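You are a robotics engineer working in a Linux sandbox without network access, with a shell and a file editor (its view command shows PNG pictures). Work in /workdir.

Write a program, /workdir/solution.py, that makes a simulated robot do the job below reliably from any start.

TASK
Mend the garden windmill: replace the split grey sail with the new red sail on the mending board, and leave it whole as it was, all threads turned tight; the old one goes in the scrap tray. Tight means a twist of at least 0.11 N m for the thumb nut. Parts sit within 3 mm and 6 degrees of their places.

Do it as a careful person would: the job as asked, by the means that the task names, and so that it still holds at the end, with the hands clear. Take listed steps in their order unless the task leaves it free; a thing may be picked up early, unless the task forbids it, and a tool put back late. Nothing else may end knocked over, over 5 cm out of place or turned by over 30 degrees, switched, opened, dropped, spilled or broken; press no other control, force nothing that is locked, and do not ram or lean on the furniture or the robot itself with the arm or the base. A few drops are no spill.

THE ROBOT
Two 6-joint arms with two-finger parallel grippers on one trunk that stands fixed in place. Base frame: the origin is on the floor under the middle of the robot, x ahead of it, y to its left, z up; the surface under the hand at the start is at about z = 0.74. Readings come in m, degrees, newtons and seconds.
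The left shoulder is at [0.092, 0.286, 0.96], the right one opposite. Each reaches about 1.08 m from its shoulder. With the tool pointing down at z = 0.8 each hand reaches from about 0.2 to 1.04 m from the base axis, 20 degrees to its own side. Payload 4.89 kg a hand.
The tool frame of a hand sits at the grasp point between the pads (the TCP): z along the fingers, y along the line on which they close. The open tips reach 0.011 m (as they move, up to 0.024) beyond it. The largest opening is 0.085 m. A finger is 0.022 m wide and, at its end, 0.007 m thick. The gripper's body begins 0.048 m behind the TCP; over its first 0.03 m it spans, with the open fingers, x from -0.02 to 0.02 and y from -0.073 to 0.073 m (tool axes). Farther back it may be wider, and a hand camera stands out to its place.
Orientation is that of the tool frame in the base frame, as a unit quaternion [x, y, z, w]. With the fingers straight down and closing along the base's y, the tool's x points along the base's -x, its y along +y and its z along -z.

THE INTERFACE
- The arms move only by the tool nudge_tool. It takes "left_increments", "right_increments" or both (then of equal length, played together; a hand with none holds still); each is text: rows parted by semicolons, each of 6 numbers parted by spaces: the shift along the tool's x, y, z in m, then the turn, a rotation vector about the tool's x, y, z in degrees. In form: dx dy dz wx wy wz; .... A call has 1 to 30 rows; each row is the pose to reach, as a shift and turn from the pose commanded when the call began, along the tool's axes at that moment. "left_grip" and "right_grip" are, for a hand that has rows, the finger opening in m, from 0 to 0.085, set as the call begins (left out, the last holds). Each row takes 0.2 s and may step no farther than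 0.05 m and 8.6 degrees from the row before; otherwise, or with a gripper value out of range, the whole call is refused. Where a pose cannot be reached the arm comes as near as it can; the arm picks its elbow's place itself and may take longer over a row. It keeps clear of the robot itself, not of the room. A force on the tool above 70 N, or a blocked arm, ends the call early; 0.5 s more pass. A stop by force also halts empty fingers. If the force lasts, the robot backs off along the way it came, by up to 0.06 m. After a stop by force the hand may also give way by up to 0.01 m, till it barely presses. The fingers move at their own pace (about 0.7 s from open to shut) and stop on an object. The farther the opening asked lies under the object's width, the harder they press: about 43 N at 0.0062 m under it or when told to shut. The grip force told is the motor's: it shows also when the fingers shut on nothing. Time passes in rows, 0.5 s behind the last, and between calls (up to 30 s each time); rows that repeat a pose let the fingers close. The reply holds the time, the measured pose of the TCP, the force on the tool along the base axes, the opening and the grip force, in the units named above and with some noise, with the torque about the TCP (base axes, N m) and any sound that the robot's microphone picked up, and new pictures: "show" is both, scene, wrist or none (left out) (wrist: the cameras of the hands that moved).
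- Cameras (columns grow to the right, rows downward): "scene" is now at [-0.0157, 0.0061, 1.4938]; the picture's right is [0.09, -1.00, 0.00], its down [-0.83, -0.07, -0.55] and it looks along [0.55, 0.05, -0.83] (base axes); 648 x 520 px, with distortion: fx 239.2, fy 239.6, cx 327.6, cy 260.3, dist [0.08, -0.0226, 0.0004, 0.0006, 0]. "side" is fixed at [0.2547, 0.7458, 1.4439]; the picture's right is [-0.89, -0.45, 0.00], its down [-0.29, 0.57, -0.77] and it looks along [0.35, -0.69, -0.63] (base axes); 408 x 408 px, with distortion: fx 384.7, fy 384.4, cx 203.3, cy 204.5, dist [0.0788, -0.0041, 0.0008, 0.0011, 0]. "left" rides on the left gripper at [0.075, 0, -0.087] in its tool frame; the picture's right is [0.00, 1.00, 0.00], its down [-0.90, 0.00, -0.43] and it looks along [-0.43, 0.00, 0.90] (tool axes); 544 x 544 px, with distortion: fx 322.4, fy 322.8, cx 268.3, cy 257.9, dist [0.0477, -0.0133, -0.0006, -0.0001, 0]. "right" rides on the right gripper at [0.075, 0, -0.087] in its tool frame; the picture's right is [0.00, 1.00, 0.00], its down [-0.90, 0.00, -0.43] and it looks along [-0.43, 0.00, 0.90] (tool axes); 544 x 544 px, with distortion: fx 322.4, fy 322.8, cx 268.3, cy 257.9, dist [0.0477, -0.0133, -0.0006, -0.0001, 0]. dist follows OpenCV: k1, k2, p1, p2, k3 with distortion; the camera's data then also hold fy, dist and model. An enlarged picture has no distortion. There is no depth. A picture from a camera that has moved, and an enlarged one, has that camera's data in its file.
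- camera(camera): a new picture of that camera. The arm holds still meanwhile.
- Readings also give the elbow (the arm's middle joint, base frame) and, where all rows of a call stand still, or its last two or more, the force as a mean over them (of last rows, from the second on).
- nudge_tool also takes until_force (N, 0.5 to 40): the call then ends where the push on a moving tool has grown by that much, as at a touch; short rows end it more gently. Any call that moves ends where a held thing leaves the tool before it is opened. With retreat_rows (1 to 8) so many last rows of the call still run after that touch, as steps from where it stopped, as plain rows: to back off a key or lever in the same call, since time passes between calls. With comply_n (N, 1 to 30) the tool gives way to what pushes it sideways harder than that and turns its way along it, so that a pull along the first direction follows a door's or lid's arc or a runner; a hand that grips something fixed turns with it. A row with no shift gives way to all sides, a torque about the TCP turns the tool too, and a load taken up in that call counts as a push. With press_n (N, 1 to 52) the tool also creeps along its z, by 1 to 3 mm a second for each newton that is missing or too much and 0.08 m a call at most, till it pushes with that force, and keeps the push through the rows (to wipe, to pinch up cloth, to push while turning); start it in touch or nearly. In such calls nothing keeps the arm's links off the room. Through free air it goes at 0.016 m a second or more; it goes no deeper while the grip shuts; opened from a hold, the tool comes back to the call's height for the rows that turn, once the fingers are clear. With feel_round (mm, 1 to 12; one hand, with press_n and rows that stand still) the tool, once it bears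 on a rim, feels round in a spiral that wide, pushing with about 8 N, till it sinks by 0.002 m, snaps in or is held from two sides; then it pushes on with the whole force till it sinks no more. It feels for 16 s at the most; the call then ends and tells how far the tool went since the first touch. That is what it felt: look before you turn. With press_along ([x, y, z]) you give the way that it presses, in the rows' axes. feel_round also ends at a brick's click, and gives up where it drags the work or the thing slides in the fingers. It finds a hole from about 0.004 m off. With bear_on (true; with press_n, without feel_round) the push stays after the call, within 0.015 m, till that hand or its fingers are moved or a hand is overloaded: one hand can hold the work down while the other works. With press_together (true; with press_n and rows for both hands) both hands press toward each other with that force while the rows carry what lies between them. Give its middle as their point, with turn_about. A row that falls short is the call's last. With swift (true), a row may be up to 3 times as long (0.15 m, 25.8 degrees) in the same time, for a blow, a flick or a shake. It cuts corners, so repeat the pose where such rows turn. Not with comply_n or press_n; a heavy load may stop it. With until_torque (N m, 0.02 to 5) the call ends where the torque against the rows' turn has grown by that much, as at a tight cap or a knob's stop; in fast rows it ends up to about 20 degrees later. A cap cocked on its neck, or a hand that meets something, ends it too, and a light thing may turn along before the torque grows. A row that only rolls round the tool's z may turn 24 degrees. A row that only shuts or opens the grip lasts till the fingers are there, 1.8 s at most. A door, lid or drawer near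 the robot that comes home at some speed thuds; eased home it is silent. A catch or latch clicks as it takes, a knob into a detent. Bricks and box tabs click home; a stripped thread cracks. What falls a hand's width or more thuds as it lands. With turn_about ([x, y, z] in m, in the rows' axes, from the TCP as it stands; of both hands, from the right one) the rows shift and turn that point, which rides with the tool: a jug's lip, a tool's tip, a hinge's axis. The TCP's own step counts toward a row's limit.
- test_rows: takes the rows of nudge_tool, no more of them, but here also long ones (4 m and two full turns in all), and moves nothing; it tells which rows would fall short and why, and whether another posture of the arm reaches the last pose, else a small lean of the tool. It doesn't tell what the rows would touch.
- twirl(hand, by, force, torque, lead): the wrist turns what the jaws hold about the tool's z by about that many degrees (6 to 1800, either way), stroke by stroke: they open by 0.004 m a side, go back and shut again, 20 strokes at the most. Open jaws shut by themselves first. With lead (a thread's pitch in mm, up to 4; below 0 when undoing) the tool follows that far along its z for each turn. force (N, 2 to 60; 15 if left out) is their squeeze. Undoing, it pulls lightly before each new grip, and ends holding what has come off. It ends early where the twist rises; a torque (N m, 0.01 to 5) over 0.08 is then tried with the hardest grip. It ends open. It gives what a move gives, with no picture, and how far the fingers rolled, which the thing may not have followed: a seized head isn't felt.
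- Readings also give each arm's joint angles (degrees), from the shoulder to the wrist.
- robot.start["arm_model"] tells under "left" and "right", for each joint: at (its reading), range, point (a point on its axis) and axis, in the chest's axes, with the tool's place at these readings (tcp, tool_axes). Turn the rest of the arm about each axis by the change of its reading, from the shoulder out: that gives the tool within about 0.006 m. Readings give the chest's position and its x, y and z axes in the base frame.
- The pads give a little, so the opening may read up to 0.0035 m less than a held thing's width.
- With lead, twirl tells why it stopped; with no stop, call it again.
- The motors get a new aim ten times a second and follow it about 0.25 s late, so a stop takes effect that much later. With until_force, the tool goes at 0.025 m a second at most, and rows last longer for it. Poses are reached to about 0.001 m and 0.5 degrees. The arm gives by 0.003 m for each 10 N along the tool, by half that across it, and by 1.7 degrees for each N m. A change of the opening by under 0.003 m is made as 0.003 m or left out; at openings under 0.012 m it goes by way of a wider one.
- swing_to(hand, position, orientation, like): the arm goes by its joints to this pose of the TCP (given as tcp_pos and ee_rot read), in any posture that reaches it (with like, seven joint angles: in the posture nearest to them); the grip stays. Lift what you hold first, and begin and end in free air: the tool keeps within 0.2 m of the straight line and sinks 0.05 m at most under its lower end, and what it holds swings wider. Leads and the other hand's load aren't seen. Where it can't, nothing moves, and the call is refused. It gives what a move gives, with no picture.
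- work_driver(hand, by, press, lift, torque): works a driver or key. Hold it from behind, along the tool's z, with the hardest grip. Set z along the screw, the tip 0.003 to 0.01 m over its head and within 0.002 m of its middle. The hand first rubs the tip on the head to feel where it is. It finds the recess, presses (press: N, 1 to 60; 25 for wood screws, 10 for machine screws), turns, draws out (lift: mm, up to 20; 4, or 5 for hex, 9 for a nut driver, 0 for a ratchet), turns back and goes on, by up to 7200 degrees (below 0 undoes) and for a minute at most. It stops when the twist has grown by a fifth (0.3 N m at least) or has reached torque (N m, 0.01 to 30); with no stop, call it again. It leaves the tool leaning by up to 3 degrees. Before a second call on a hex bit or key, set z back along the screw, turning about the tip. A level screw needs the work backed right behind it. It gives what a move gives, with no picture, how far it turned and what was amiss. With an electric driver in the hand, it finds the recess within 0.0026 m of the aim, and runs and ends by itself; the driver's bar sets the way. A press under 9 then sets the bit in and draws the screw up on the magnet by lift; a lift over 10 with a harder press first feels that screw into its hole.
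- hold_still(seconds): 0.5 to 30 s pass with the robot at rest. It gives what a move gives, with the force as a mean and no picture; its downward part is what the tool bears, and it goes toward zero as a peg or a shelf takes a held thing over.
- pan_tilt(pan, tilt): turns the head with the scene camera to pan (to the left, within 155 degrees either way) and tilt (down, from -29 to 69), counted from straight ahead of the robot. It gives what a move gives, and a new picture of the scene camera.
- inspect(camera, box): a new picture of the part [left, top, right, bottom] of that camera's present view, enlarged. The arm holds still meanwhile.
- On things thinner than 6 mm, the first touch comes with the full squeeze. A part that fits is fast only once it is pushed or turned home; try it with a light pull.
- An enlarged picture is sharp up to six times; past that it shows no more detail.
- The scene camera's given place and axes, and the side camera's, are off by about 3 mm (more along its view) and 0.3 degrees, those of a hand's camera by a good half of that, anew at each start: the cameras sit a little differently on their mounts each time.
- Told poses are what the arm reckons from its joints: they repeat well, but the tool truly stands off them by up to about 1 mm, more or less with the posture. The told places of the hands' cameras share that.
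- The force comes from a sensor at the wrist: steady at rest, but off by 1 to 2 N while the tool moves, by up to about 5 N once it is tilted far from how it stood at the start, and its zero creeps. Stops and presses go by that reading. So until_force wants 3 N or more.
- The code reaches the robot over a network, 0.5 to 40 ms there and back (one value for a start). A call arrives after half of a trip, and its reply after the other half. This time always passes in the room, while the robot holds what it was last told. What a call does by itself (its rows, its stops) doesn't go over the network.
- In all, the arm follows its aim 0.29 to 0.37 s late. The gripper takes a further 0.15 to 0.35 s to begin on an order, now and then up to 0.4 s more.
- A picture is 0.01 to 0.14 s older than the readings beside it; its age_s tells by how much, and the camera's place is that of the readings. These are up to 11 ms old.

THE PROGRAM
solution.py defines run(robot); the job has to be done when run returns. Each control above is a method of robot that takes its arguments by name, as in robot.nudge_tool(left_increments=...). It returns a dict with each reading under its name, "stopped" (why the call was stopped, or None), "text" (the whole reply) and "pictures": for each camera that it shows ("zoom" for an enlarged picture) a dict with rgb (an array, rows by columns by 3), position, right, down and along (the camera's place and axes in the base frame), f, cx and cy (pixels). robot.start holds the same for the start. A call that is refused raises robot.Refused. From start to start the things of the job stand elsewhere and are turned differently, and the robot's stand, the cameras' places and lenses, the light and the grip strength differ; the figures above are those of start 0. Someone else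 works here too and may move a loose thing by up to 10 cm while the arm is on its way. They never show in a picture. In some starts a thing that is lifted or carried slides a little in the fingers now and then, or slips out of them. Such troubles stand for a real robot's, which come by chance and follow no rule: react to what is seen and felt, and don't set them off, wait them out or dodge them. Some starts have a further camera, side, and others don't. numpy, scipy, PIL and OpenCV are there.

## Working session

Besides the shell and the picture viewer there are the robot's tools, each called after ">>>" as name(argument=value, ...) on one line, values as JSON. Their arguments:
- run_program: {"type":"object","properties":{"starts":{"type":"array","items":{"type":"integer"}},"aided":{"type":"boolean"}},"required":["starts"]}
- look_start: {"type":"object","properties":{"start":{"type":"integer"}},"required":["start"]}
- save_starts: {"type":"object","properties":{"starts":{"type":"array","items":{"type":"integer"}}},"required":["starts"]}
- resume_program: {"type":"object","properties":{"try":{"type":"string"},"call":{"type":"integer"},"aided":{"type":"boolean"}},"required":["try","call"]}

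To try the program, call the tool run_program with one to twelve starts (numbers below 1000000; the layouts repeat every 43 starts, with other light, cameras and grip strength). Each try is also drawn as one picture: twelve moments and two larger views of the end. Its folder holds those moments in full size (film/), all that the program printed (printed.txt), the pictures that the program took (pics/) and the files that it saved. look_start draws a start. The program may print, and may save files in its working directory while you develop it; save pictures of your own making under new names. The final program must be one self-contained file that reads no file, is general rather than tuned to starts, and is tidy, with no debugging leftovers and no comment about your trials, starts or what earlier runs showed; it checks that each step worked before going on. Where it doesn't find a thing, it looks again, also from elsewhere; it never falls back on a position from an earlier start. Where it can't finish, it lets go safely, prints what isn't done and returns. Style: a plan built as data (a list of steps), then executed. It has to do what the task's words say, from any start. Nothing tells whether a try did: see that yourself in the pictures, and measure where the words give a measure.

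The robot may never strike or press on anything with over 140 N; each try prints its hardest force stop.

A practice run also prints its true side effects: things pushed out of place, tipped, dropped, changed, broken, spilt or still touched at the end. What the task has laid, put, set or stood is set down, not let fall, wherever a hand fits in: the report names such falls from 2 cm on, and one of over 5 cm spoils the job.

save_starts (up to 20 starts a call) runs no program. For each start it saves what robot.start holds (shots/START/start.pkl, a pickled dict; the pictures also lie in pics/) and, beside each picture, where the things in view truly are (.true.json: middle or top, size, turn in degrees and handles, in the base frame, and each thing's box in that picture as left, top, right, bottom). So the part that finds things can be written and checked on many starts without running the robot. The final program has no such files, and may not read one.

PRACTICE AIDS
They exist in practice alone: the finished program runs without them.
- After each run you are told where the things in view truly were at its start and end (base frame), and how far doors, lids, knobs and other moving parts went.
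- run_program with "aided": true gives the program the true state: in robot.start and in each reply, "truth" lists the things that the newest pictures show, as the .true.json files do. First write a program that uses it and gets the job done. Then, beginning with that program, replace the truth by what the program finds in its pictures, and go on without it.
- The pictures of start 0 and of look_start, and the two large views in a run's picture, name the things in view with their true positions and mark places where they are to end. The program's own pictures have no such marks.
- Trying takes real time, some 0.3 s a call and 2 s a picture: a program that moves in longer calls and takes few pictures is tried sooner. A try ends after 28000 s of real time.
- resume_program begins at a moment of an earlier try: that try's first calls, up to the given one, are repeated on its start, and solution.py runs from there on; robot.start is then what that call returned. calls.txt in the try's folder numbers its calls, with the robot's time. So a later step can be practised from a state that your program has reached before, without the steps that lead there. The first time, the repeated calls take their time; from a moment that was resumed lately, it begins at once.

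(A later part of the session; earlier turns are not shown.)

View /workdir/pics/m.png

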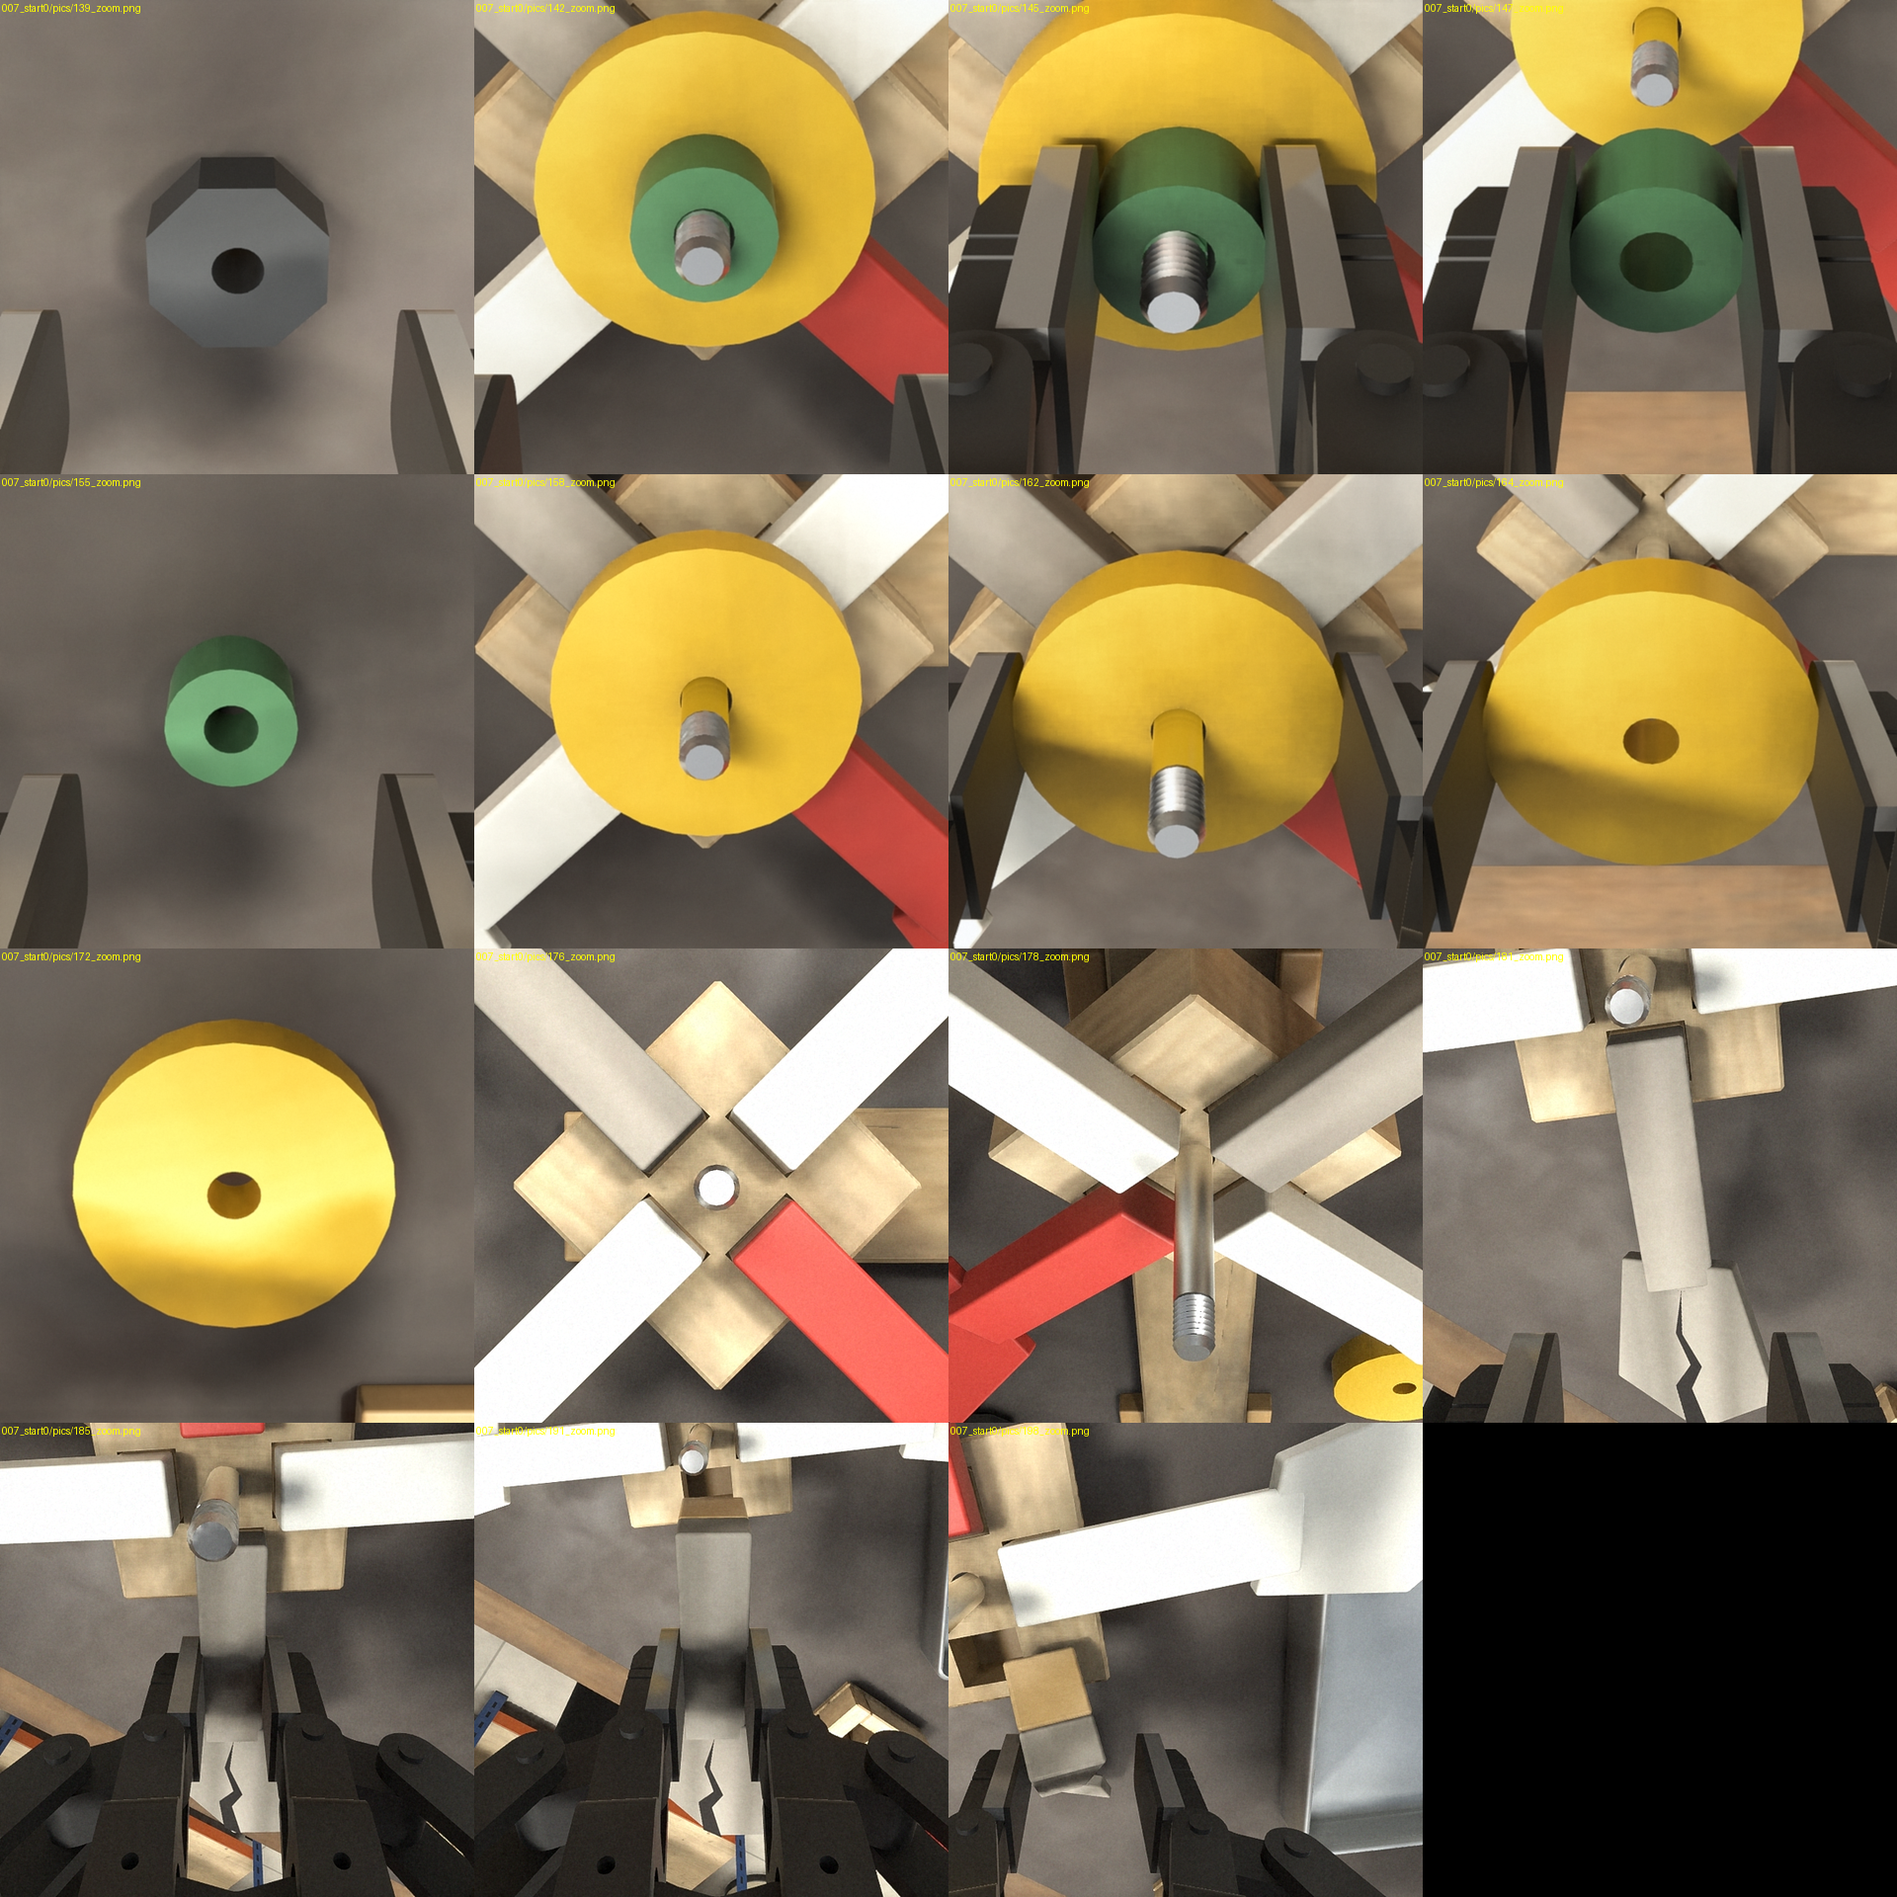

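```bash
cd /workdir; mkdir -p src; cat > src/10_geometry.py <<'E'
import itertools
import math

import cv2
import numpy as np
from scipy.spatial import ConvexHull

MM = 0.001
X, Y, Z = np.eye(3)


# ---------------------------------------------------------------- poses (4 x 4 matrices)

def unit(v):
    v = np.asarray(v, float)
    return v / np.linalg.norm(v, axis=-1, keepdims=True)


def shift(x=0.0, y=0.0, z=0.0):
    pose = np.eye(4)
    pose[:3, 3] = x, y, z
    return pose


def turn(axis, degrees=1.0):
    pose = np.eye(4)
    pose[:3, :3] = cv2.Rodrigues(np.asarray(axis, float) * math.radians(degrees))[0]
    return pose


def inverse(pose):
    return np.linalg.inv(pose)


def carry(pose, points):
    """Points of a pose's own frame, in the frame that the pose is given in."""
    return np.asarray(points, float) @ pose[:3, :3].T + pose[:3, 3]


def place(pose):
    return pose[:3, 3].copy()


def moved_to(pose, point):
    pose = pose.copy()
    pose[:3, 3] = point
    return pose


def rotation_vector(pose):
    """The pose's turn as an axis whose length is the angle in degrees."""
    return Rotation.from_matrix(pose[:3, :3]).as_rotvec(degrees=True)


def heading(vector):
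    return math.degrees(math.atan2(vector[1], vector[0]))


def angle_between(a, b):
    return math.degrees(math.acos(np.clip(unit(a) @ unit(b), -1, 1)))


def wrapped(degrees, period=360.0):
    return (degrees + period / 2) % period - period / 2


def distance(a, b):
    return float(np.linalg.norm(place(a) - place(b)))


def frame(axes, origin):
    pose = shift(*origin)
    pose[:3, :3] = Rotation.from_matrix(np.column_stack(axes)).as_matrix()
    return pose


def tool_down(yaw, pitch=0.0):
    """Fingers down with the hand's camera facing yaw; pitch leans the fingers the same way."""
    return turn(Z, yaw) @ turn(Y, 180 - pitch)
E
sed -i 's/^from scipy.spatial import ConvexHull/from scipy.spatial import ConvexHull\nfrom scipy.spatial.transform import Rotation/' src/10_geometry.py
cat > src/40_arm.py <<'E'


# ---------------------------------------------------------------- one arm

class Trouble(Exception):
    """A step did not go as planned; it may be tried again after a new look."""


class Arm:
    """Kinematics, readings and moves of one arm."""

    def __init__(self, robot, side):
        self.robot, self.side = robot, side
        start = robot.start
        model = start["arm_model"][side]
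        chest = frame(start["chest axes"], start["chest position"])
        self.live = [i for i, (low, high) in enumerate(model["range"]) if high > low]
        self.zero = np.array(model["at"])[self.live]
        self.limits = np.array(model["range"])[self.live]
        self.pivots = carry(chest, model["point"])[self.live]
        self.axes = unit((np.array(model["axis"]) @ chest[:3, :3].T)[self.live])
        self.zero_pose = chest @ frame(model["tool_axes"], model["tcp"])
        self.note(start)
        self.aim = self.pose.copy()
        picture = start["pictures"][side]
        self.lens = picture
        self.mount = inverse(self.pose) @ camera_pose(picture)
        self.lens_offset = np.zeros(3)

    def note(self, reply):
        side = self.side + "_"
        self.pose = shift(*reply[side + "tcp_pos"])
        self.pose[:3, :3] = Rotation.from_quat(reply[side + "ee_rot"]).as_matrix()
        self.force = np.array(reply.get(side + "mean force", reply[side + "ft_force"]), float)
        self.moment = np.array(reply[side + "moment"], float)
        self.gap = reply[side + "finger_gap"]
        self.squeeze = reply[side + "grasp_force"]
        self.joints = np.array(reply[side + "joint angles"], float)[self.live]

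    def forward(self, joints):
        """The tool's pose, and a point and the direction of each joint's axis."""
        chain, pivots, axes = np.eye(4), [], []
        for pivot, axis, angle in zip(self.pivots, self.axes, joints - self.zero):
            pivots.append(carry(chain, pivot))
            axes.append(chain[:3, :3] @ axis)
            step = turn(axis, angle)
            step[:3, 3] = pivot - step[:3, :3] @ pivot
            chain = chain @ step
        return chain @ self.zero_pose, np.array(pivots), np.array(axes)

    def solve(self, target):
        """Joint angles for a pose in the arm's usual posture, well inside all limits, or None."""
        joints = self.zero.copy()
        for _ in range(30):
            pose, pivots, axes = self.forward(joints)
            roll = heading(pose[:3, :2].T @ target[:3, 0]) * np.sign(axes[5] @ pose[:3, 2])
            if abs(roll) > 30:
                joints[5] += roll
                continue
            twist = cv2.Rodrigues(target[:3, :3] @ pose[:3, :3].T)[0].ravel()
            error = np.r_[place(target) - place(pose), 0.3 * twist]
            if np.linalg.norm(error) < 0.5 * MM:
                joints[5] = wrapped(joints[5])
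                inside = np.all((joints > self.limits[:, 0] + 5) & (joints < self.limits[:, 1] - 5))
                return joints if inside and joints[2] > 14 and 20 < joints[4] < 160 else None
            jacobian = np.vstack([np.cross(axes, place(pose) - pivots).T, 0.3 * axes.T])
            step = np.degrees(jacobian.T @ np.linalg.solve(jacobian @ jacobian.T + 1e-4 * np.eye(6), error))
            joints += step * min(1.0, 25 / np.abs(step).max())
        return None

    def play(self, poses, grip=None, **options):
        """Runs through poses, one a row. Gives the reason of an early stop, or None."""
        for first in range(0, len(poses), 30):
            batch = poses[first:first + 30]
            steps = [inverse(self.aim) @ pose for pose in batch]
            rows = "; ".join(" ".join("%.5f" % v for v in (*place(s), *rotation_vector(s))) for s in steps)
            order = {self.side + "_increments": rows, **options}
            if grip is not None:
                order[self.side + "_grip"] = float(np.clip(grip, 0, 0.085))
            reply = self.robot.nudge_tool(**order)
            self.note(reply)
            self.aim = self.pose.copy() if reply["stopped"] else batch[-1]
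            if reply["stopped"]:
                return reply["stopped"]
        return None

    def leg(self, start, end, pace):
        """Rows along a straight line that ease in and out; the wrist turns the way its joints allow."""
        between = inverse(start) @ end
        spin = rotation_vector(between)
        facing = lambda s: start @ turn(spin, s)
        if np.linalg.norm(spin) > 5:
            first, last = self.solve(start), self.solve(end)
            first = self.joints if first is None else first
            if last is None:
                raise Trouble("the %s arm cannot reach where it should go" % self.side)
            miss = [rotation_vector(inverse(self.forward(q)[0]) @ pose) for q, pose in ((first, start), (last, end))]
            facing = lambda s: self.forward(first + s * (last - first))[0] @ turn((1 - s) * miss[0] + s * miss[1])
        marks = [facing(s) for s in np.linspace(0, 1, 9)]
        swing = 8 * max(np.linalg.norm(rotation_vector(inverse(a) @ b)) for a, b in zip(marks, marks[1:]))
        count = max(1, math.ceil(max(distance(start, end) / pace, swing / 8.0)))
        speeds = [1.0] * count if count < 3 else [0.5] + [1.0] * (count - 1) + [0.6, 0.2]
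        shares = np.cumsum(speeds) / sum(speeds)
        return [moved_to(facing(s), (1 - s) * place(start) + s * place(end)) for s in shares[:-1]] + [end]

    def go(self, *targets, grip=None, pace=45 * MM):
        """Moves through free air by way of the targets, reckoning from where the tool is measured to be."""
        self.aim = self.pose.copy()
        rows = []
        for start, end in zip((self.aim,) + targets, targets):
            rows += self.leg(start, end, pace)
        stopped = self.play(rows + rows[-1:], grip)
        if stopped:
            raise Trouble("the %s arm was stopped: %s" % (self.side, stopped))
        if distance(self.pose, targets[-1]) > 8 * MM:
            raise Trouble("the %s arm fell short of its aim" % self.side)
E
cat > src/30_vision.py <<'E'


def camera_pose(picture):
    return frame([picture["right"], picture["down"], picture["along"]], picture["position"])
E
cat > dev/g1.py <<'E'

import pickle
def truth(r,name): return [t for t in r['truth'] if t['name']==name]
def run(robot):
    L,A=Arm(robot,'left'),Arm(robot,'right'); log=[]
    hub=np.array(truth(robot.start,'windmill hub')[0]['centre']); 
    red=[t for t in truth(robot.start,'red sail') if t['centre'][2]<0.8][0]
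    def snap(name,cam,lens,t,size,tag,arm=None):
        v=carry(inverse(cam),t); u=v[:2]/v[2]*lens['f']+[lens['cx'],lens['cy']]; h=size/v[2]*lens['f']/2
        H,W=lens['rgb'].shape[:2]; hx=min(h*W/H,W/2); h=min(h,H/2)
        u=np.clip(u,[hx,h],[W-hx,H-h])
        r=robot.inspect(camera=name,box=[int(u[0]-hx),int(u[1]-h),int(u[0]+hx),int(u[1]+h)])
        log.append(dict(tag=tag,cam=name,pic=r['pictures']['zoom'],truth=r.get('truth'),tool=None if arm is None else arm.pose,gap=None if arm is None else arm.gap))
    def look(arm,t,d,yaw,pitch,size,tag):
        for back in (0,0.03,0.06,0.09):
            T=tool_down(yaw,pitch); T=moved_to(T,t-(T@arm.mount)[:3,2]*d-T[:3,:3]@place(arm.mount))
            T=shift(*(-back*unit((place(T)-arm.pivots[0])*[1,1,0])))@T
            if arm.solve(T) is not None: break
        else: print('no view',tag,yaw,pitch); return
        arm.go(T); print(tag,np.round((place(arm.pose)-place(T))*1e3,1),np.round(rotation_vector(inverse(T)@arm.pose),2),arm.joints,np.round(arm.solve(T),1))
        snap(arm.side,arm.pose@arm.mount,arm.lens,t,size,tag,arm)
    A.go(moved_to(tool_down(0),[0.5,-0.5,1.05]))
    top=hub+[0,0,0.04]
    for yaw,pitch in ((-100,0),(20,25),(80,0)): look(L,top,0.2,yaw,pitch,0.11,'mill')
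    L.go(moved_to(tool_down(0),[0.5,0.55,1.05]))
    sc=robot.start['pictures']['scene']
    snap('scene',camera_pose(sc),sc,hub+[0,-0.05,-0.04],0.55,'scene')
    snap('scene',camera_pose(sc),sc,hub+[-0.02,-0.2,-0.04],0.3,'scene2')
    for yaw,pitch in ((-30,0),(45,25),(120,0)): look(A,top,0.2,yaw,pitch,0.11,'mill')
    c=np.array(red['centre'])
    look(A,c,0.28,0,-15,0.35,'redwide')
    for yaw,pitch in ((-60,0),(90,0)): look(A,c,0.2,yaw,pitch,0.15,'red')
    look(A,np.array(truth(robot.start,'scrap tray')[0]['centre']),0.3,0,-5,0.4,'tray')
    pickle.dump(log,open('log.pkl','wb'))
E
cat src/10* src/30* src/40* dev/g1.py > solution.py
```

```text
(no output)
```

>>> run_program(starts=[0,13,39,23], aided=true)

```text
start 0: the program ran to its end; ended at 45 s after 24 calls; force stops 0; side effects: none; picture: runs/008_start0/film.png
truly, at the start (base frame, m): windmill hub middle [0.51, 0.17, 0.8], turned -45.0 degrees; white sail middle [0.56, 0.119, 0.81], turned -45.0 degrees; red sail middle [0.56, 0.22, 0.81], turned 45.0 degrees; white sail middle [0.46, 0.22, 0.81], turned 135.0 degrees; red sail middle [0.37, -0.146, 0.756], turned -151.0 degrees; yellow face disc middle [0.51, 0.17, 0.831], turned -90.0 degrees; green spacer bead middle [0.51, 0.17, 0.844], turned -90.0 degrees; thumb nut middle [0.51, 0.17, 0.86], turned -90.0 degrees; split grey sail middle [0.46, 0.119, 0.81], turned -135.0 degrees; scrap tray inside top [0.582, 0.004, 0.756], turned -134.0 degrees; scrap tray middle [0.582, 0.004, 0.766], turned -134.0 degrees; windmill stake middle [0.51, 0.315, 0.806], turned -90.0 degrees; windmill leaflet middle [0.873, 0.243, 0.873], turned -88.0 degrees; mending board middle [0.52, 0.17, 0.758], turned -90.0 degrees; purple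 t-shirt middle [0.465, -0.376, 0.766], its own corners (two of the hem, then the upper outer ends) [[0.377, -0.329, 0.742], [0.493, -0.447, 0.742], [0.512, -0.425, 0.756], [0.443, -0.302, 0.741]], the middle of its top edge [0.572, -0.441, 0.748], 20% lying open
truly, at the end (base frame, m): windmill hub middle [0.51, 0.17, 0.8], turned -45.0 degrees; white sail middle [0.56, 0.119, 0.81], turned -45.0 degrees; red sail middle [0.56, 0.22, 0.81], turned 45.0 degrees; white sail middle [0.46, 0.22, 0.81], turned 135.0 degrees; red sail middle [0.37, -0.146, 0.756], turned -151.0 degrees; yellow face disc middle [0.51, 0.17, 0.831], turned -90.0 degrees; green spacer bead middle [0.51, 0.17, 0.844], turned -90.0 degrees; thumb nut middle [0.51, 0.17, 0.86], turned -90.0 degrees; split grey sail middle [0.46, 0.119, 0.81], turned -135.0 degrees; scrap tray inside top [0.582, 0.004, 0.756], turned -134.0 degrees; scrap tray middle [0.582, 0.004, 0.766], turned -134.0 degrees; mending board middle [0.52, 0.17, 0.758], turned -90.0 degrees; windmill stake middle [0.51, 0.315, 0.806], turned -90.0 degrees; windmill leaflet middle [0.873, 0.243, 0.873], turned -88.0 degrees; purple t-shirt middle [0.465, -0.376, 0.766], its own corners (two of the hem, then the upper outer ends) [[0.377, -0.329, 0.742], [0.493, -0.447, 0.742], [0.512, -0.425, 0.756], [0.443, -0.302, 0.741]], the middle of its top edge [0.572, -0.441, 0.748], 20% lying open
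mill [ 0.1 -0.2 -0.3] [ 0.09  0.07 -0.02] [ 12.7   8.1 113.5 121.5  90.  -87.3] [ 12.7   8.  113.6 121.6  90.  -87.3]
mill [0.2 0.4 0.7] [-0.11  0.11 -0.16] [ 26.3   4.6 129.8 152.1 107.7  43.6] [ 26.4   4.7 129.8 152.3 107.8  43.5]
mill [-0.5 -0.1 -0.6] [ 0.06 -0.25  0.3 ] [ 15.3   9.  112.6 121.6  90.2  95. ] [ 15.2   8.9 112.4 121.4  90.   95.2]
mill [-2.   0.5 -2.1] [ 0.31  0.27 -0.09] [ 43.3  37.5  71.  108.1  89.9  73.1] [ 43.2  37.3  71.  108.3  90.   73.2]
mill [ 0.2 -0.6  0.1] [ 0.44 -0.2  -0.03] [ 41.8  25.3 104.  154.4  89.   -3. ] [ 41.7  25.3 103.8 154.1  88.6  -3. ]
mill [ 0.   0.4 -0.5] [-0.13 -0.45 -0.25] [ 41.3  36.5  72.4 108.9  89.5 -78.9] [ 41.4  36.5  72.3 108.8  90.  -78.6]
redwide [-0.2 -0.1  1. ] [ 0.24 -0.07 -0.08] [ 19.9   1.  119.4 106.2  85.2  19.1] [ 19.7   1.  119.5 106.4  85.   19.1]
red [-0.1  0.5  0.3] [ 0.1  -0.06  0.1 ] [ 24.4   4.7 133.5 138.1  90.1  84.5] [ 24.3   4.7 133.6 138.2  90.   84.3]
red [0.2 0.1 0. ] [0.16 0.   0.08] [ 21.1   3.  135.5 138.5  90.  -68.8] [ 21.1   3.  135.4 138.4  90.  -68.9]
tray [ 0.3 -0.9 -0.1] [-0.11  0.04 -0.  ] [ 28.3  25.2  86.2 107.   87.6  28.2] [ 28.4  25.2  86.1 106.9  87.6  28.3]

start 13: the program ran to its end; ended at 45 s after 24 calls; force stops 0; side effects: none; picture: runs/008_start13/film.png
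truly, at the start (base frame, m): windmill hub middle [0.61, 0.02, 0.8], turned -45.0 degrees; white sail middle [0.66, -0.031, 0.81], turned -45.0 degrees; red sail middle [0.66, 0.07, 0.81], turned 45.0 degrees; white sail middle [0.56, 0.07, 0.81], turned 135.0 degrees; red sail middle [0.525, -0.32, 0.763], turned -110.0 degrees; yellow face disc middle [0.61, 0.02, 0.831], turned -90.0 degrees; green spacer bead middle [0.61, 0.02, 0.844], turned -90.0 degrees; thumb nut middle [0.61, 0.02, 0.86], turned -90.0 degrees; split grey sail middle [0.56, -0.031, 0.81], turned -135.0 degrees; scrap tray inside top [0.7, -0.225, 0.756], turned -90.0 degrees; scrap tray middle [0.7, -0.225, 0.766], turned -90.0 degrees; windmill stake middle [0.61, 0.165, 0.806], turned -90.0 degrees; purple t-shirt middle [0.565, -0.526, 0.766], its own corners (two of the hem, then the upper outer ends) [[0.477, -0.479, 0.742], [0.593, -0.597, 0.742], [0.612, -0.575, 0.756], [0.543, -0.452, 0.741]], the middle of its top edge [0.672, -0.591, 0.748], 20% lying open; mending board middle [0.62, 0.02, 0.758], turned -90.0 degrees; folded purple t-shirt middle [0.861, -0.533, 0.771], turned -89.0 degrees; folded purple t-shirt middle [0.859, -0.541, 0.75], turned -91.0 degrees
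truly, at the end (base frame, m): windmill hub middle [0.61, 0.02, 0.8], turned -45.0 degrees; white sail middle [0.66, -0.031, 0.81], turned -45.0 degrees; red sail middle [0.66, 0.07, 0.81], turned 45.0 degrees; white sail middle [0.56, 0.07, 0.81], turned 135.0 degrees; red sail middle [0.525, -0.32, 0.763], turned -110.0 degrees; yellow face disc middle [0.61, 0.02, 0.831], turned -90.0 degrees; green spacer bead middle [0.61, 0.02, 0.844], turned -90.0 degrees; thumb nut middle [0.61, 0.02, 0.86], turned -90.0 degrees; split grey sail middle [0.56, -0.031, 0.81], turned -135.0 degrees; scrap tray inside top [0.7, -0.225, 0.756], turned -90.0 degrees; scrap tray middle [0.7, -0.225, 0.766], turned -90.0 degrees; mending board middle [0.62, 0.02, 0.758], turned -90.0 degrees; purple t-shirt middle [0.565, -0.526, 0.766], its own corners (two of the hem, then the upper outer ends) [[0.477, -0.479, 0.742], [0.593, -0.597, 0.742], [0.612, -0.575, 0.756], [0.543, -0.452, 0.741]], the middle of its top edge [0.672, -0.591, 0.748], 20% lying open; folded purple t-shirt middle [0.861, -0.533, 0.771], turned -89.0 degrees; folded purple t-shirt middle [0.859, -0.541, 0.75], turned -91.0 degrees; windmill stake middle [0.61, 0.165, 0.806], turned -90.0 degrees
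mill [-0.2 -0.3 -0.1] [0.18 0.15 0.14] [ 23.8  28.6  85.  113.3  90.1 -76.3] [ 23.7  28.5  85.2 113.7  90.  -76.3]
mill [ 0.4  0.  -0.3] [ 0.44 -0.25 -0.16] [ 35.2  25.  101.3 141.7 110.2  52.5] [ 35.2  25.1 101.  141.  110.3  52.5]
mill [-0.4  0.  -0.1] [-0.19 -0.31 -0.34] [ 25.7  29.9  83.  112.6  90.3 106. ] [ 25.5  29.7  83.2 113.   90.  105.5]
mill [-0.3 -0.  -0.2] [0.   0.   0.02] [ 28.3  31.6  80.6 112.1  90.   58.3] [ 28.4  31.6  80.4 112.1  90.   58.3]
mill [0.5 0.3 0.8] [ 0.04 -0.12  0.06] [ 22.8  20.9 110.2 154.5  80.8 -20.2] [ 22.8  20.9 110.2 154.5  80.8 -20.3]
mill [-0.1 -0.1 -0.6] [-0.26  0.02  0.1 ] [ 26.8  32.5  79.1 111.3  90.  -93.1] [ 26.8  32.4  79.2 111.6  90.  -93.2]
redwide [ 1.2 -0.3 -0.3] [-0.21  0.06 -0.14] [ -4.   10.5 107.6 103.1  90.9  -4. ] [ -3.9  10.4 107.7 103.2  91.   -3.8]
red [-0.5 -0.  -0.3] [ 0.14 -0.21 -0.25] [ -3.2  10.5 125.3 135.8  90.3  56.7] [ -3.2  10.5 125.1 135.7  90.   56.8]
red [ 0.6 -0.7  0. ] [ 0.   -0.16  0.16] [ -5.6  11.1 124.4 135.5  89.9 -95.4] [ -5.5  11.1 124.4 135.5  90.  -95.5]
tray [-0.9  0.4 -0.2] [-0.   -0.19  0.11] [  5.4  24.1  87.7 107.1  89.5   5.5] [  5.4  24.3  87.3 106.7  89.5   5.3]

start 39: the program ran to its end; ended at 45 s after 24 calls; force stops 0; side effects: none; picture: runs/008_start39/film.png
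truly, at the start (base frame, m): windmill hub middle [0.61, 0.02, 0.8], turned -45.0 degrees; white sail middle [0.66, -0.031, 0.81], turned -45.0 degrees; red sail middle [0.66, 0.07, 0.81], turned 45.0 degrees; white sail middle [0.56, 0.07, 0.81], turned 135.0 degrees; red sail middle [0.488, -0.1, 0.765], turned -163.0 degrees; yellow face disc middle [0.61, 0.02, 0.831], turned -90.0 degrees; green spacer bead middle [0.61, 0.02, 0.844], turned -90.0 degrees; thumb nut middle [0.61, 0.02, 0.86], turned -90.0 degrees; split grey sail middle [0.56, -0.031, 0.81], turned -135.0 degrees; scrap tray inside top [0.7, -0.225, 0.756], turned -90.0 degrees; scrap tray middle [0.7, -0.225, 0.766], turned -90.0 degrees; windmill stake middle [0.61, 0.165, 0.806], turned -90.0 degrees; mending board middle [0.62, 0.02, 0.758], turned -90.0 degrees; purple t-shirt middle [0.565, -0.526, 0.766], its own corners (two of the hem, then the upper outer ends) [[0.477, -0.479, 0.742], [0.593, -0.597, 0.742], [0.612, -0.575, 0.756], [0.543, -0.452, 0.741]], the middle of its top edge [0.672, -0.591, 0.748], 20% lying open; folded purple t-shirt middle [0.861, -0.533, 0.771], turned -89.0 degrees; windmill leaflet middle [0.933, 0.058, 0.873], turned -100.0 degrees
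truly, at the end (base frame, m): windmill hub middle [0.61, 0.02, 0.8], turned -45.0 degrees; white sail middle [0.66, -0.031, 0.81], turned -45.0 degrees; red sail middle [0.66, 0.07, 0.81], turned 45.0 degrees; white sail middle [0.56, 0.07, 0.81], turned 135.0 degrees; red sail middle [0.488, -0.1, 0.765], turned -163.0 degrees; yellow face disc middle [0.61, 0.02, 0.831], turned -90.0 degrees; green spacer bead middle [0.61, 0.02, 0.844], turned -90.0 degrees; thumb nut middle [0.61, 0.02, 0.86], turned -90.0 degrees; split grey sail middle [0.56, -0.031, 0.81], turned -135.0 degrees; scrap tray inside top [0.7, -0.225, 0.756], turned -90.0 degrees; scrap tray middle [0.7, -0.225, 0.766], turned -90.0 degrees; mending board middle [0.62, 0.02, 0.758], turned -90.0 degrees; purple t-shirt middle [0.565, -0.526, 0.766], its own corners (two of the hem, then the upper outer ends) [[0.477, -0.479, 0.742], [0.593, -0.597, 0.742], [0.612, -0.575, 0.756], [0.543, -0.452, 0.741]], the middle of its top edge [0.672, -0.591, 0.748], 20% lying open; windmill leaflet middle [0.933, 0.058, 0.873], turned -100.0 degrees; folded purple t-shirt middle [0.861, -0.533, 0.771], turned -89.0 degrees; windmill stake middle [0.61, 0.165, 0.806], turned -90.0 degrees
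mill [-0.1  0.3 -0. ] [ 0.01  0.16 -0.02] [ 23.8  28.6  85.1 113.6  90.1 -76.2] [ 23.8  28.5  85.2 113.7  90.  -76.2]
mill [ 0.1 -0.1  0.1] [ 0.18 -0.07 -0.1 ] [ 35.2  25.  101.1 141.2 110.3  52.6] [ 35.2  25.1 101.  141.  110.3  52.5]
mill [ 0.1  0.1 -0.1] [-0.32  0.03 -0.1 ] [ 25.5  29.8  83.  112.6  89.9 105.6] [ 25.5  29.7  83.3 113.   90.  105.5]
mill [ 0.9  1.2 -0.6] [ 0.08 -0.14  0.27] [ 28.6  32.2  79.6 111.8  90.2  58.8] [ 28.5  31.9  79.9 111.8  90.   58.5]
mill [ 0.  -1.  -0.1] [-0.31 -0.14  0.14] [ 22.8  20.7 110.6 154.7  80.4 -20.2] [ 23.1  20.8 110.5 154.7  80.9 -20. ]
mill [-0.6  0.2  0.3] [ 0.06  0.1  -0.25] [ 26.8  31.9  80.  111.9  90.1 -93.5] [ 26.8  31.9  79.9 111.8  90.  -93.2]
redwide [0.5 0.5 1. ] [0.34 0.06 0.04] [ 20.2  16.7  99.3 101.8  85.1  19.6] [ 20.1  16.6  99.6 102.1  84.9  19.4]
red [-0.4 -0.1 -0.6] [0.  0.  0.1] [ 23.5  17.9 114.6 132.5  90.   83.6] [ 23.5  17.9 114.5 132.5  90.   83.5]
red [ 0.9  0.1 -0.1] [ 0.   -0.32  0.16] [ 21.   16.8 116.2 133.   89.7 -68.8] [ 21.2  16.8 116.2 133.   90.  -68.8]
tray [-0.1  0.5  0.6] [ 0.23 -0.07 -0.1 ] [  5.8  24.4  87.1 106.6  89.7   5.7] [  5.7  24.4  87.2 106.6  89.5   5.6]

start 23: the program ran to its end; ended at 46 s after 24 calls; force stops 0; side effects: none; picture: runs/008_start23/film.png
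truly, at the start (base frame, m): windmill hub middle [0.71, 0.17, 0.8], turned -45.0 degrees; white sail middle [0.76, 0.119, 0.81], turned -45.0 degrees; red sail middle [0.76, 0.22, 0.81], turned 45.0 degrees; white sail middle [0.66, 0.22, 0.81], turned 135.0 degrees; red sail middle [0.626, -0.153, 0.757], turned -110.0 degrees; yellow face disc middle [0.71, 0.17, 0.831], turned -90.0 degrees; green spacer bead middle [0.71, 0.17, 0.844], turned -90.0 degrees; thumb nut middle [0.71, 0.17, 0.86], turned -90.0 degrees; split grey sail middle [0.66, 0.119, 0.81], turned -135.0 degrees; scrap tray inside top [0.75, 0.026, 0.756], turned 31.0 degrees; windmill stake middle [0.71, 0.315, 0.806], turned -90.0 degrees; mending board middle [0.72, 0.17, 0.758], turned -90.0 degrees; scrap tray middle [0.75, 0.026, 0.766], turned 31.0 degrees; purple t-shirt middle [0.665, -0.376, 0.766], its own corners (two of the hem, then the upper outer ends) [[0.577, -0.329, 0.742], [0.693, -0.447, 0.742], [0.712, -0.425, 0.756], [0.643, -0.302, 0.741]], the middle of its top edge [0.772, -0.441, 0.748], 20% lying open
truly, at the end (base frame, m): windmill hub middle [0.71, 0.17, 0.8], turned -45.0 degrees; white sail middle [0.76, 0.119, 0.81], turned -45.0 degrees; red sail middle [0.76, 0.22, 0.81], turned 45.0 degrees; white sail middle [0.66, 0.22, 0.81], turned 135.0 degrees; red sail middle [0.626, -0.153, 0.757], turned -110.0 degrees; yellow face disc middle [0.71, 0.17, 0.831], turned -90.0 degrees; green spacer bead middle [0.71, 0.17, 0.844], turned -90.0 degrees; thumb nut middle [0.71, 0.17, 0.86], turned -90.0 degrees; split grey sail middle [0.66, 0.119, 0.81], turned -135.0 degrees; scrap tray inside top [0.75, 0.026, 0.756], turned 31.0 degrees; scrap tray middle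 [0.75, 0.026, 0.766], turned 31.0 degrees; mending board middle [0.72, 0.17, 0.758], turned -90.0 degrees; windmill stake middle [0.71, 0.315, 0.806], turned -90.0 degrees; windmill leaflet middle [1.029, 0.277, 0.873], turned -81.0 degrees
mill [-0.2  0.2  0.2] [0.26 0.22 0.14] [  9.1  31.   81.2 112.   90.2 -91.1] [  9.   30.9  81.3 112.3  90.  -91. ]
mill [ 0.2 -0.5  0.1] [ 0.13  0.04 -0.21] [ 17.7  24.1 104.2 148.7 104.9  35.1] [ 17.6  24.1 104.2 148.6 105.   34.9]
mill [-0.2 -0.3 -0.4] [ 0.16 -0.01  0.14] [ 10.9  31.5  80.6 112.1  90.   90.8] [ 10.9  31.5  80.5 111.9  90.   90.9]
mill [-0.6  0.6 -2.5] [0.28 0.16 0.27] [34.1 61.8 26.4 87.9 90.1 64.3] [34.1 61.5 26.6 88.2 90.  64.1]
mill [ 1.  -0.8  0.4] [ 0.04 -0.34 -0.36] [ 31.   40.7  77.4 142.7  84.1 -13.1] [ 31.1  40.8  77.1 142.3  84.2 -12.6]
mill [-0.5  0.2 -0.1] [-0.3   0.17 -0.25] [ 32.9  61.7  26.3  87.6  90.1 -87.3] [ 32.8  61.4  26.9  88.3  90.  -87.2]
redwide [-0.8  0.  -1.5] [-0.03 -0.07  0.23] [11.8 29.2 82.5 97.2 86.9 11.5] [11.8 29.4 82.  96.7 87.  11.4]
red [-0.6  0.7 -0.1] [-0.08  0.31  0.  ] [ 13.8  28.4  99.7 128.1  89.7  73.8] [ 13.8  28.5  99.5 128.   90.   73.8]
red [0.5 0.4 0.1] [0.   0.16 0.16] [ 12.   28.  100.3 128.3  90.1 -77.8] [ 12.   27.9 100.4 128.4  90.  -78. ]
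tray [-0.7 -0.4  0.4] [-0.22  0.04 -0.24] [23.9 46.5 50.9 92.8 87.8 23.7] [24.  46.6 50.6 92.7 88.  23.9]
```

```bash
cd /workdir; ls runs; for d in $(ls -d runs/* | tail -4); do cat $d/printed.txt; tail -1 $d/calls.txt; done
```

```text
004_start0
005_start0
006_start0
007_start0
008_start0
008_start13
008_start23
008_start39
mill [ 0.1 -0.2 -0.3] [ 0.09  0.07 -0.02] [ 12.7   8.1 113.5 121.5  90.  -87.3] [ 12.7   8.  113.6 121.6  90.  -87.3]
mill [0.2 0.4 0.7] [-0.11  0.11 -0.16] [ 26.3   4.6 129.8 152.1 107.7  43.6] [ 26.4   4.7 129.8 152.3 107.8  43.5]
mill [-0.5 -0.1 -0.6] [ 0.06 -0.25  0.3 ] [ 15.3   9.  112.6 121.6  90.2  95. ] [ 15.2   8.9 112.4 121.4  90.   95.2]
mill [-2.   0.5 -2.1] [ 0.31  0.27 -0.09] [ 43.3  37.5  71.  108.1  89.9  73.1] [ 43.2  37.3  71.  108.3  90.   73.2]
mill [ 0.2 -0.6  0.1] [ 0.44 -0.2  -0.03] [ 41.8  25.3 104.  154.4  89.   -3. ] [ 41.7  25.3 103.8 154.1  88.6  -3. ]
mill [ 0.   0.4 -0.5] [-0.13 -0.45 -0.25] [ 41.3  36.5  72.4 108.9  89.5 -78.9] [ 41.4  36.5  72.3 108.8  90.  -78.6]
redwide [-0.2 -0.1  1. ] [ 0.24 -0.07 -0.08] [ 19.9   1.  119.4 106.2  85.2  19.1] [ 19.7   1.  119.5 106.4  85.   19.1]
red [-0.1  0.5  0.3] [ 0.1  -0.06  0.1 ] [ 24.4   4.7 133.5 138.1  90.1  84.5] [ 24.3   4.7 133.6 138.2  90.   84.3]
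red [0.2 0.1 0. ] [0.16 0.   0.08] [ 21.1   3.  135.5 138.5  90.  -68.8] [ 21.1   3.  135.4 138.4  90.  -68.9]
tray [ 0.3 -0.9 -0.1] [-0.11  0.04 -0.  ] [ 28.3  25.2  86.2 107.   87.6  28.2] [ 28.4  25.2  86.1 106.9  87.6  28.3]
24 44.9 s inspect
mill [-0.2 -0.3 -0.1] [0.18 0.15 0.14] [ 23.8  28.6  85.  113.3  90.1 -76.3] [ 23.7  28.5  85.2 113.7  90.  -76.3]
mill [ 0.4  0.  -0.3] [ 0.44 -0.25 -0.16] [ 35.2  25.  101.3 141.7 110.2  52.5] [ 35.2  25.1 101.  141.  110.3  52.5]
mill [-0.4  0.  -0.1] [-0.19 -0.31 -0.34] [ 25.7  29.9  83.  112.6  90.3 106. ] [ 25.5  29.7  83.2 113.   90.  105.5]
mill [-0.3 -0.  -0.2] [0.   0.   0.02] [ 28.3  31.6  80.6 112.1  90.   58.3] [ 28.4  31.6  80.4 112.1  90.   58.3]
mill [0.5 0.3 0.8] [ 0.04 -0.12  0.06] [ 22.8  20.9 110.2 154.5  80.8 -20.2] [ 22.8  20.9 110.2 154.5  80.8 -20.3]
mill [-0.1 -0.1 -0.6] [-0.26  0.02  0.1 ] [ 26.8  32.5  79.1 111.3  90.  -93.1] [ 26.8  32.4  79.2 111.6  90.  -93.2]
redwide [ 1.2 -0.3 -0.3] [-0.21  0.06 -0.14] [ -4.   10.5 107.6 103.1  90.9  -4. ] [ -3.9  10.4 107.7 103.2  91.   -3.8]
red [-0.5 -0.  -0.3] [ 0.14 -0.21 -0.25] [ -3.2  10.5 125.3 135.8  90.3  56.7] [ -3.2  10.5 125.1 135.7  90.   56.8]
red [ 0.6 -0.7  0. ] [ 0.   -0.16  0.16] [ -5.6  11.1 124.4 135.5  89.9 -95.4] [ -5.5  11.1 124.4 135.5  90.  -95.5]
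tray [-0.9  0.4 -0.2] [-0.   -0.19  0.11] [  5.4  24.1  87.7 107.1  89.5   5.5] [  5.4  24.3  87.3 106.7  89.5   5.3]
24 45.1 s inspect
mill [-0.2  0.2  0.2] [0.26 0.22 0.14] [  9.1  31.   81.2 112.   90.2 -91.1] [  9.   30.9  81.3 112.3  90.  -91. ]
mill [ 0.2 -0.5  0.1] [ 0.13  0.04 -0.21] [ 17.7  24.1 104.2 148.7 104.9  35.1] [ 17.6  24.1 104.2 148.6 105.   34.9]
mill [-0.2 -0.3 -0.4] [ 0.16 -0.01  0.14] [ 10.9  31.5  80.6 112.1  90.   90.8] [ 10.9  31.5  80.5 111.9  90.   90.9]
mill [-0.6  0.6 -2.5] [0.28 0.16 0.27] [34.1 61.8 26.4 87.9 90.1 64.3] [34.1 61.5 26.6 88.2 90.  64.1]
mill [ 1.  -0.8  0.4] [ 0.04 -0.34 -0.36] [ 31.   40.7  77.4 142.7  84.1 -13.1] [ 31.1  40.8  77.1 142.3  84.2 -12.6]
mill [-0.5  0.2 -0.1] [-0.3   0.17 -0.25] [ 32.9  61.7  26.3  87.6  90.1 -87.3] [ 32.8  61.4  26.9  88.3  90.  -87.2]
redwide [-0.8  0.  -1.5] [-0.03 -0.07  0.23] [11.8 29.2 82.5 97.2 86.9 11.5] [11.8 29.4 82.  96.7 87.  11.4]
red [-0.6  0.7 -0.1] [-0.08  0.31  0.  ] [ 13.8  28.4  99.7 128.1  89.7  73.8] [ 13.8  28.5  99.5 128.   90.   73.8]
red [0.5 0.4 0.1] [0.   0.16 0.16] [ 12.   28.  100.3 128.3  90.1 -77.8] [ 12.   27.9 100.4 128.4  90.  -78. ]
tray [-0.7 -0.4  0.4] [-0.22  0.04 -0.24] [23.9 46.5 50.9 92.8 87.8 23.7] [24.  46.6 50.6 92.7 88.  23.9]
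24 46.1 s inspect
mill [-0.1  0.3 -0. ] [ 0.01  0.16 -0.02] [ 23.8  28.6  85.1 113.6  90.1 -76.2] [ 23.8  28.5  85.2 113.7  90.  -76.2]
mill [ 0.1 -0.1  0.1] [ 0.18 -0.07 -0.1 ] [ 35.2  25.  101.1 141.2 110.3  52.6] [ 35.2  25.1 101.  141.  110.3  52.5]
mill [ 0.1  0.1 -0.1] [-0.32  0.03 -0.1 ] [ 25.5  29.8  83.  112.6  89.9 105.6] [ 25.5  29.7  83.3 113.   90.  105.5]
mill [ 0.9  1.2 -0.6] [ 0.08 -0.14  0.27] [ 28.6  32.2  79.6 111.8  90.2  58.8] [ 28.5  31.9  79.9 111.8  90.   58.5]
mill [ 0.  -1.  -0.1] [-0.31 -0.14  0.14] [ 22.8  20.7 110.6 154.7  80.4 -20.2] [ 23.1  20.8 110.5 154.7  80.9 -20. ]
mill [-0.6  0.2  0.3] [ 0.06  0.1  -0.25] [ 26.8  31.9  80.  111.9  90.1 -93.5] [ 26.8  31.9  79.9 111.8  90.  -93.2]
redwide [0.5 0.5 1. ] [0.34 0.06 0.04] [ 20.2  16.7  99.3 101.8  85.1  19.6] [ 20.1  16.6  99.6 102.1  84.9  19.4]
red [-0.4 -0.1 -0.6] [0.  0.  0.1] [ 23.5  17.9 114.6 132.5  90.   83.6] [ 23.5  17.9 114.5 132.5  90.   83.5]
red [ 0.9  0.1 -0.1] [ 0.   -0.32  0.16] [ 21.   16.8 116.2 133.   89.7 -68.8] [ 21.2  16.8 116.2 133.   90.  -68.8]
tray [-0.1  0.5  0.6] [ 0.23 -0.07 -0.1 ] [  5.8  24.4  87.1 106.6  89.7   5.7] [  5.7  24.4  87.2 106.6  89.5   5.6]
24 45.3 s inspect
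```

```bash
cd /workdir; cat > dev/show.py <<'E'
import cv2,numpy as np
def sheet(ims,out='pics/m.png',cols=4,size=480,labels=None):
    tiles=[]
    for k,im in enumerate(ims):
        s=size/max(im.shape[:2]); im=cv2.resize(im,None,fx=s,fy=s,interpolation=cv2.INTER_AREA if s<1 else cv2.INTER_CUBIC)
        t=np.zeros((size,size,3),np.uint8); t[:im.shape[0],:im.shape[1]]=im[:size,:size] if im.ndim==3 else im[:size,:size,None]
        if labels: cv2.putText(t,str(labels[k]),(3,14),0,0.45,(255,255,0),1,cv2.LINE_AA)
        tiles.append(t)
    while len(tiles)%cols: tiles.append(np.zeros((size,size,3),np.uint8))
    W=np.vstack([np.hstack(tiles[i:i+cols]) for i in range(0,len(tiles),cols)])
    cv2.imwrite(out,W[:,:,::-1])
E
python3 -c "
import pickle,sys
sys.path.insert(0,'dev')
from show import *
ims=[];lb=[]
for s in (13,39,23):
    for e in pickle.load(open(f'runs/008_start{s}/log.pkl','rb')):
        if e['tag']!='mill': ims.append(e['pic']['rgb']); lb.append(f'{s} '+e['tag'])
sheet(ims,cols=6,size=330,labels=lb)"
```

```text
(no output)
```

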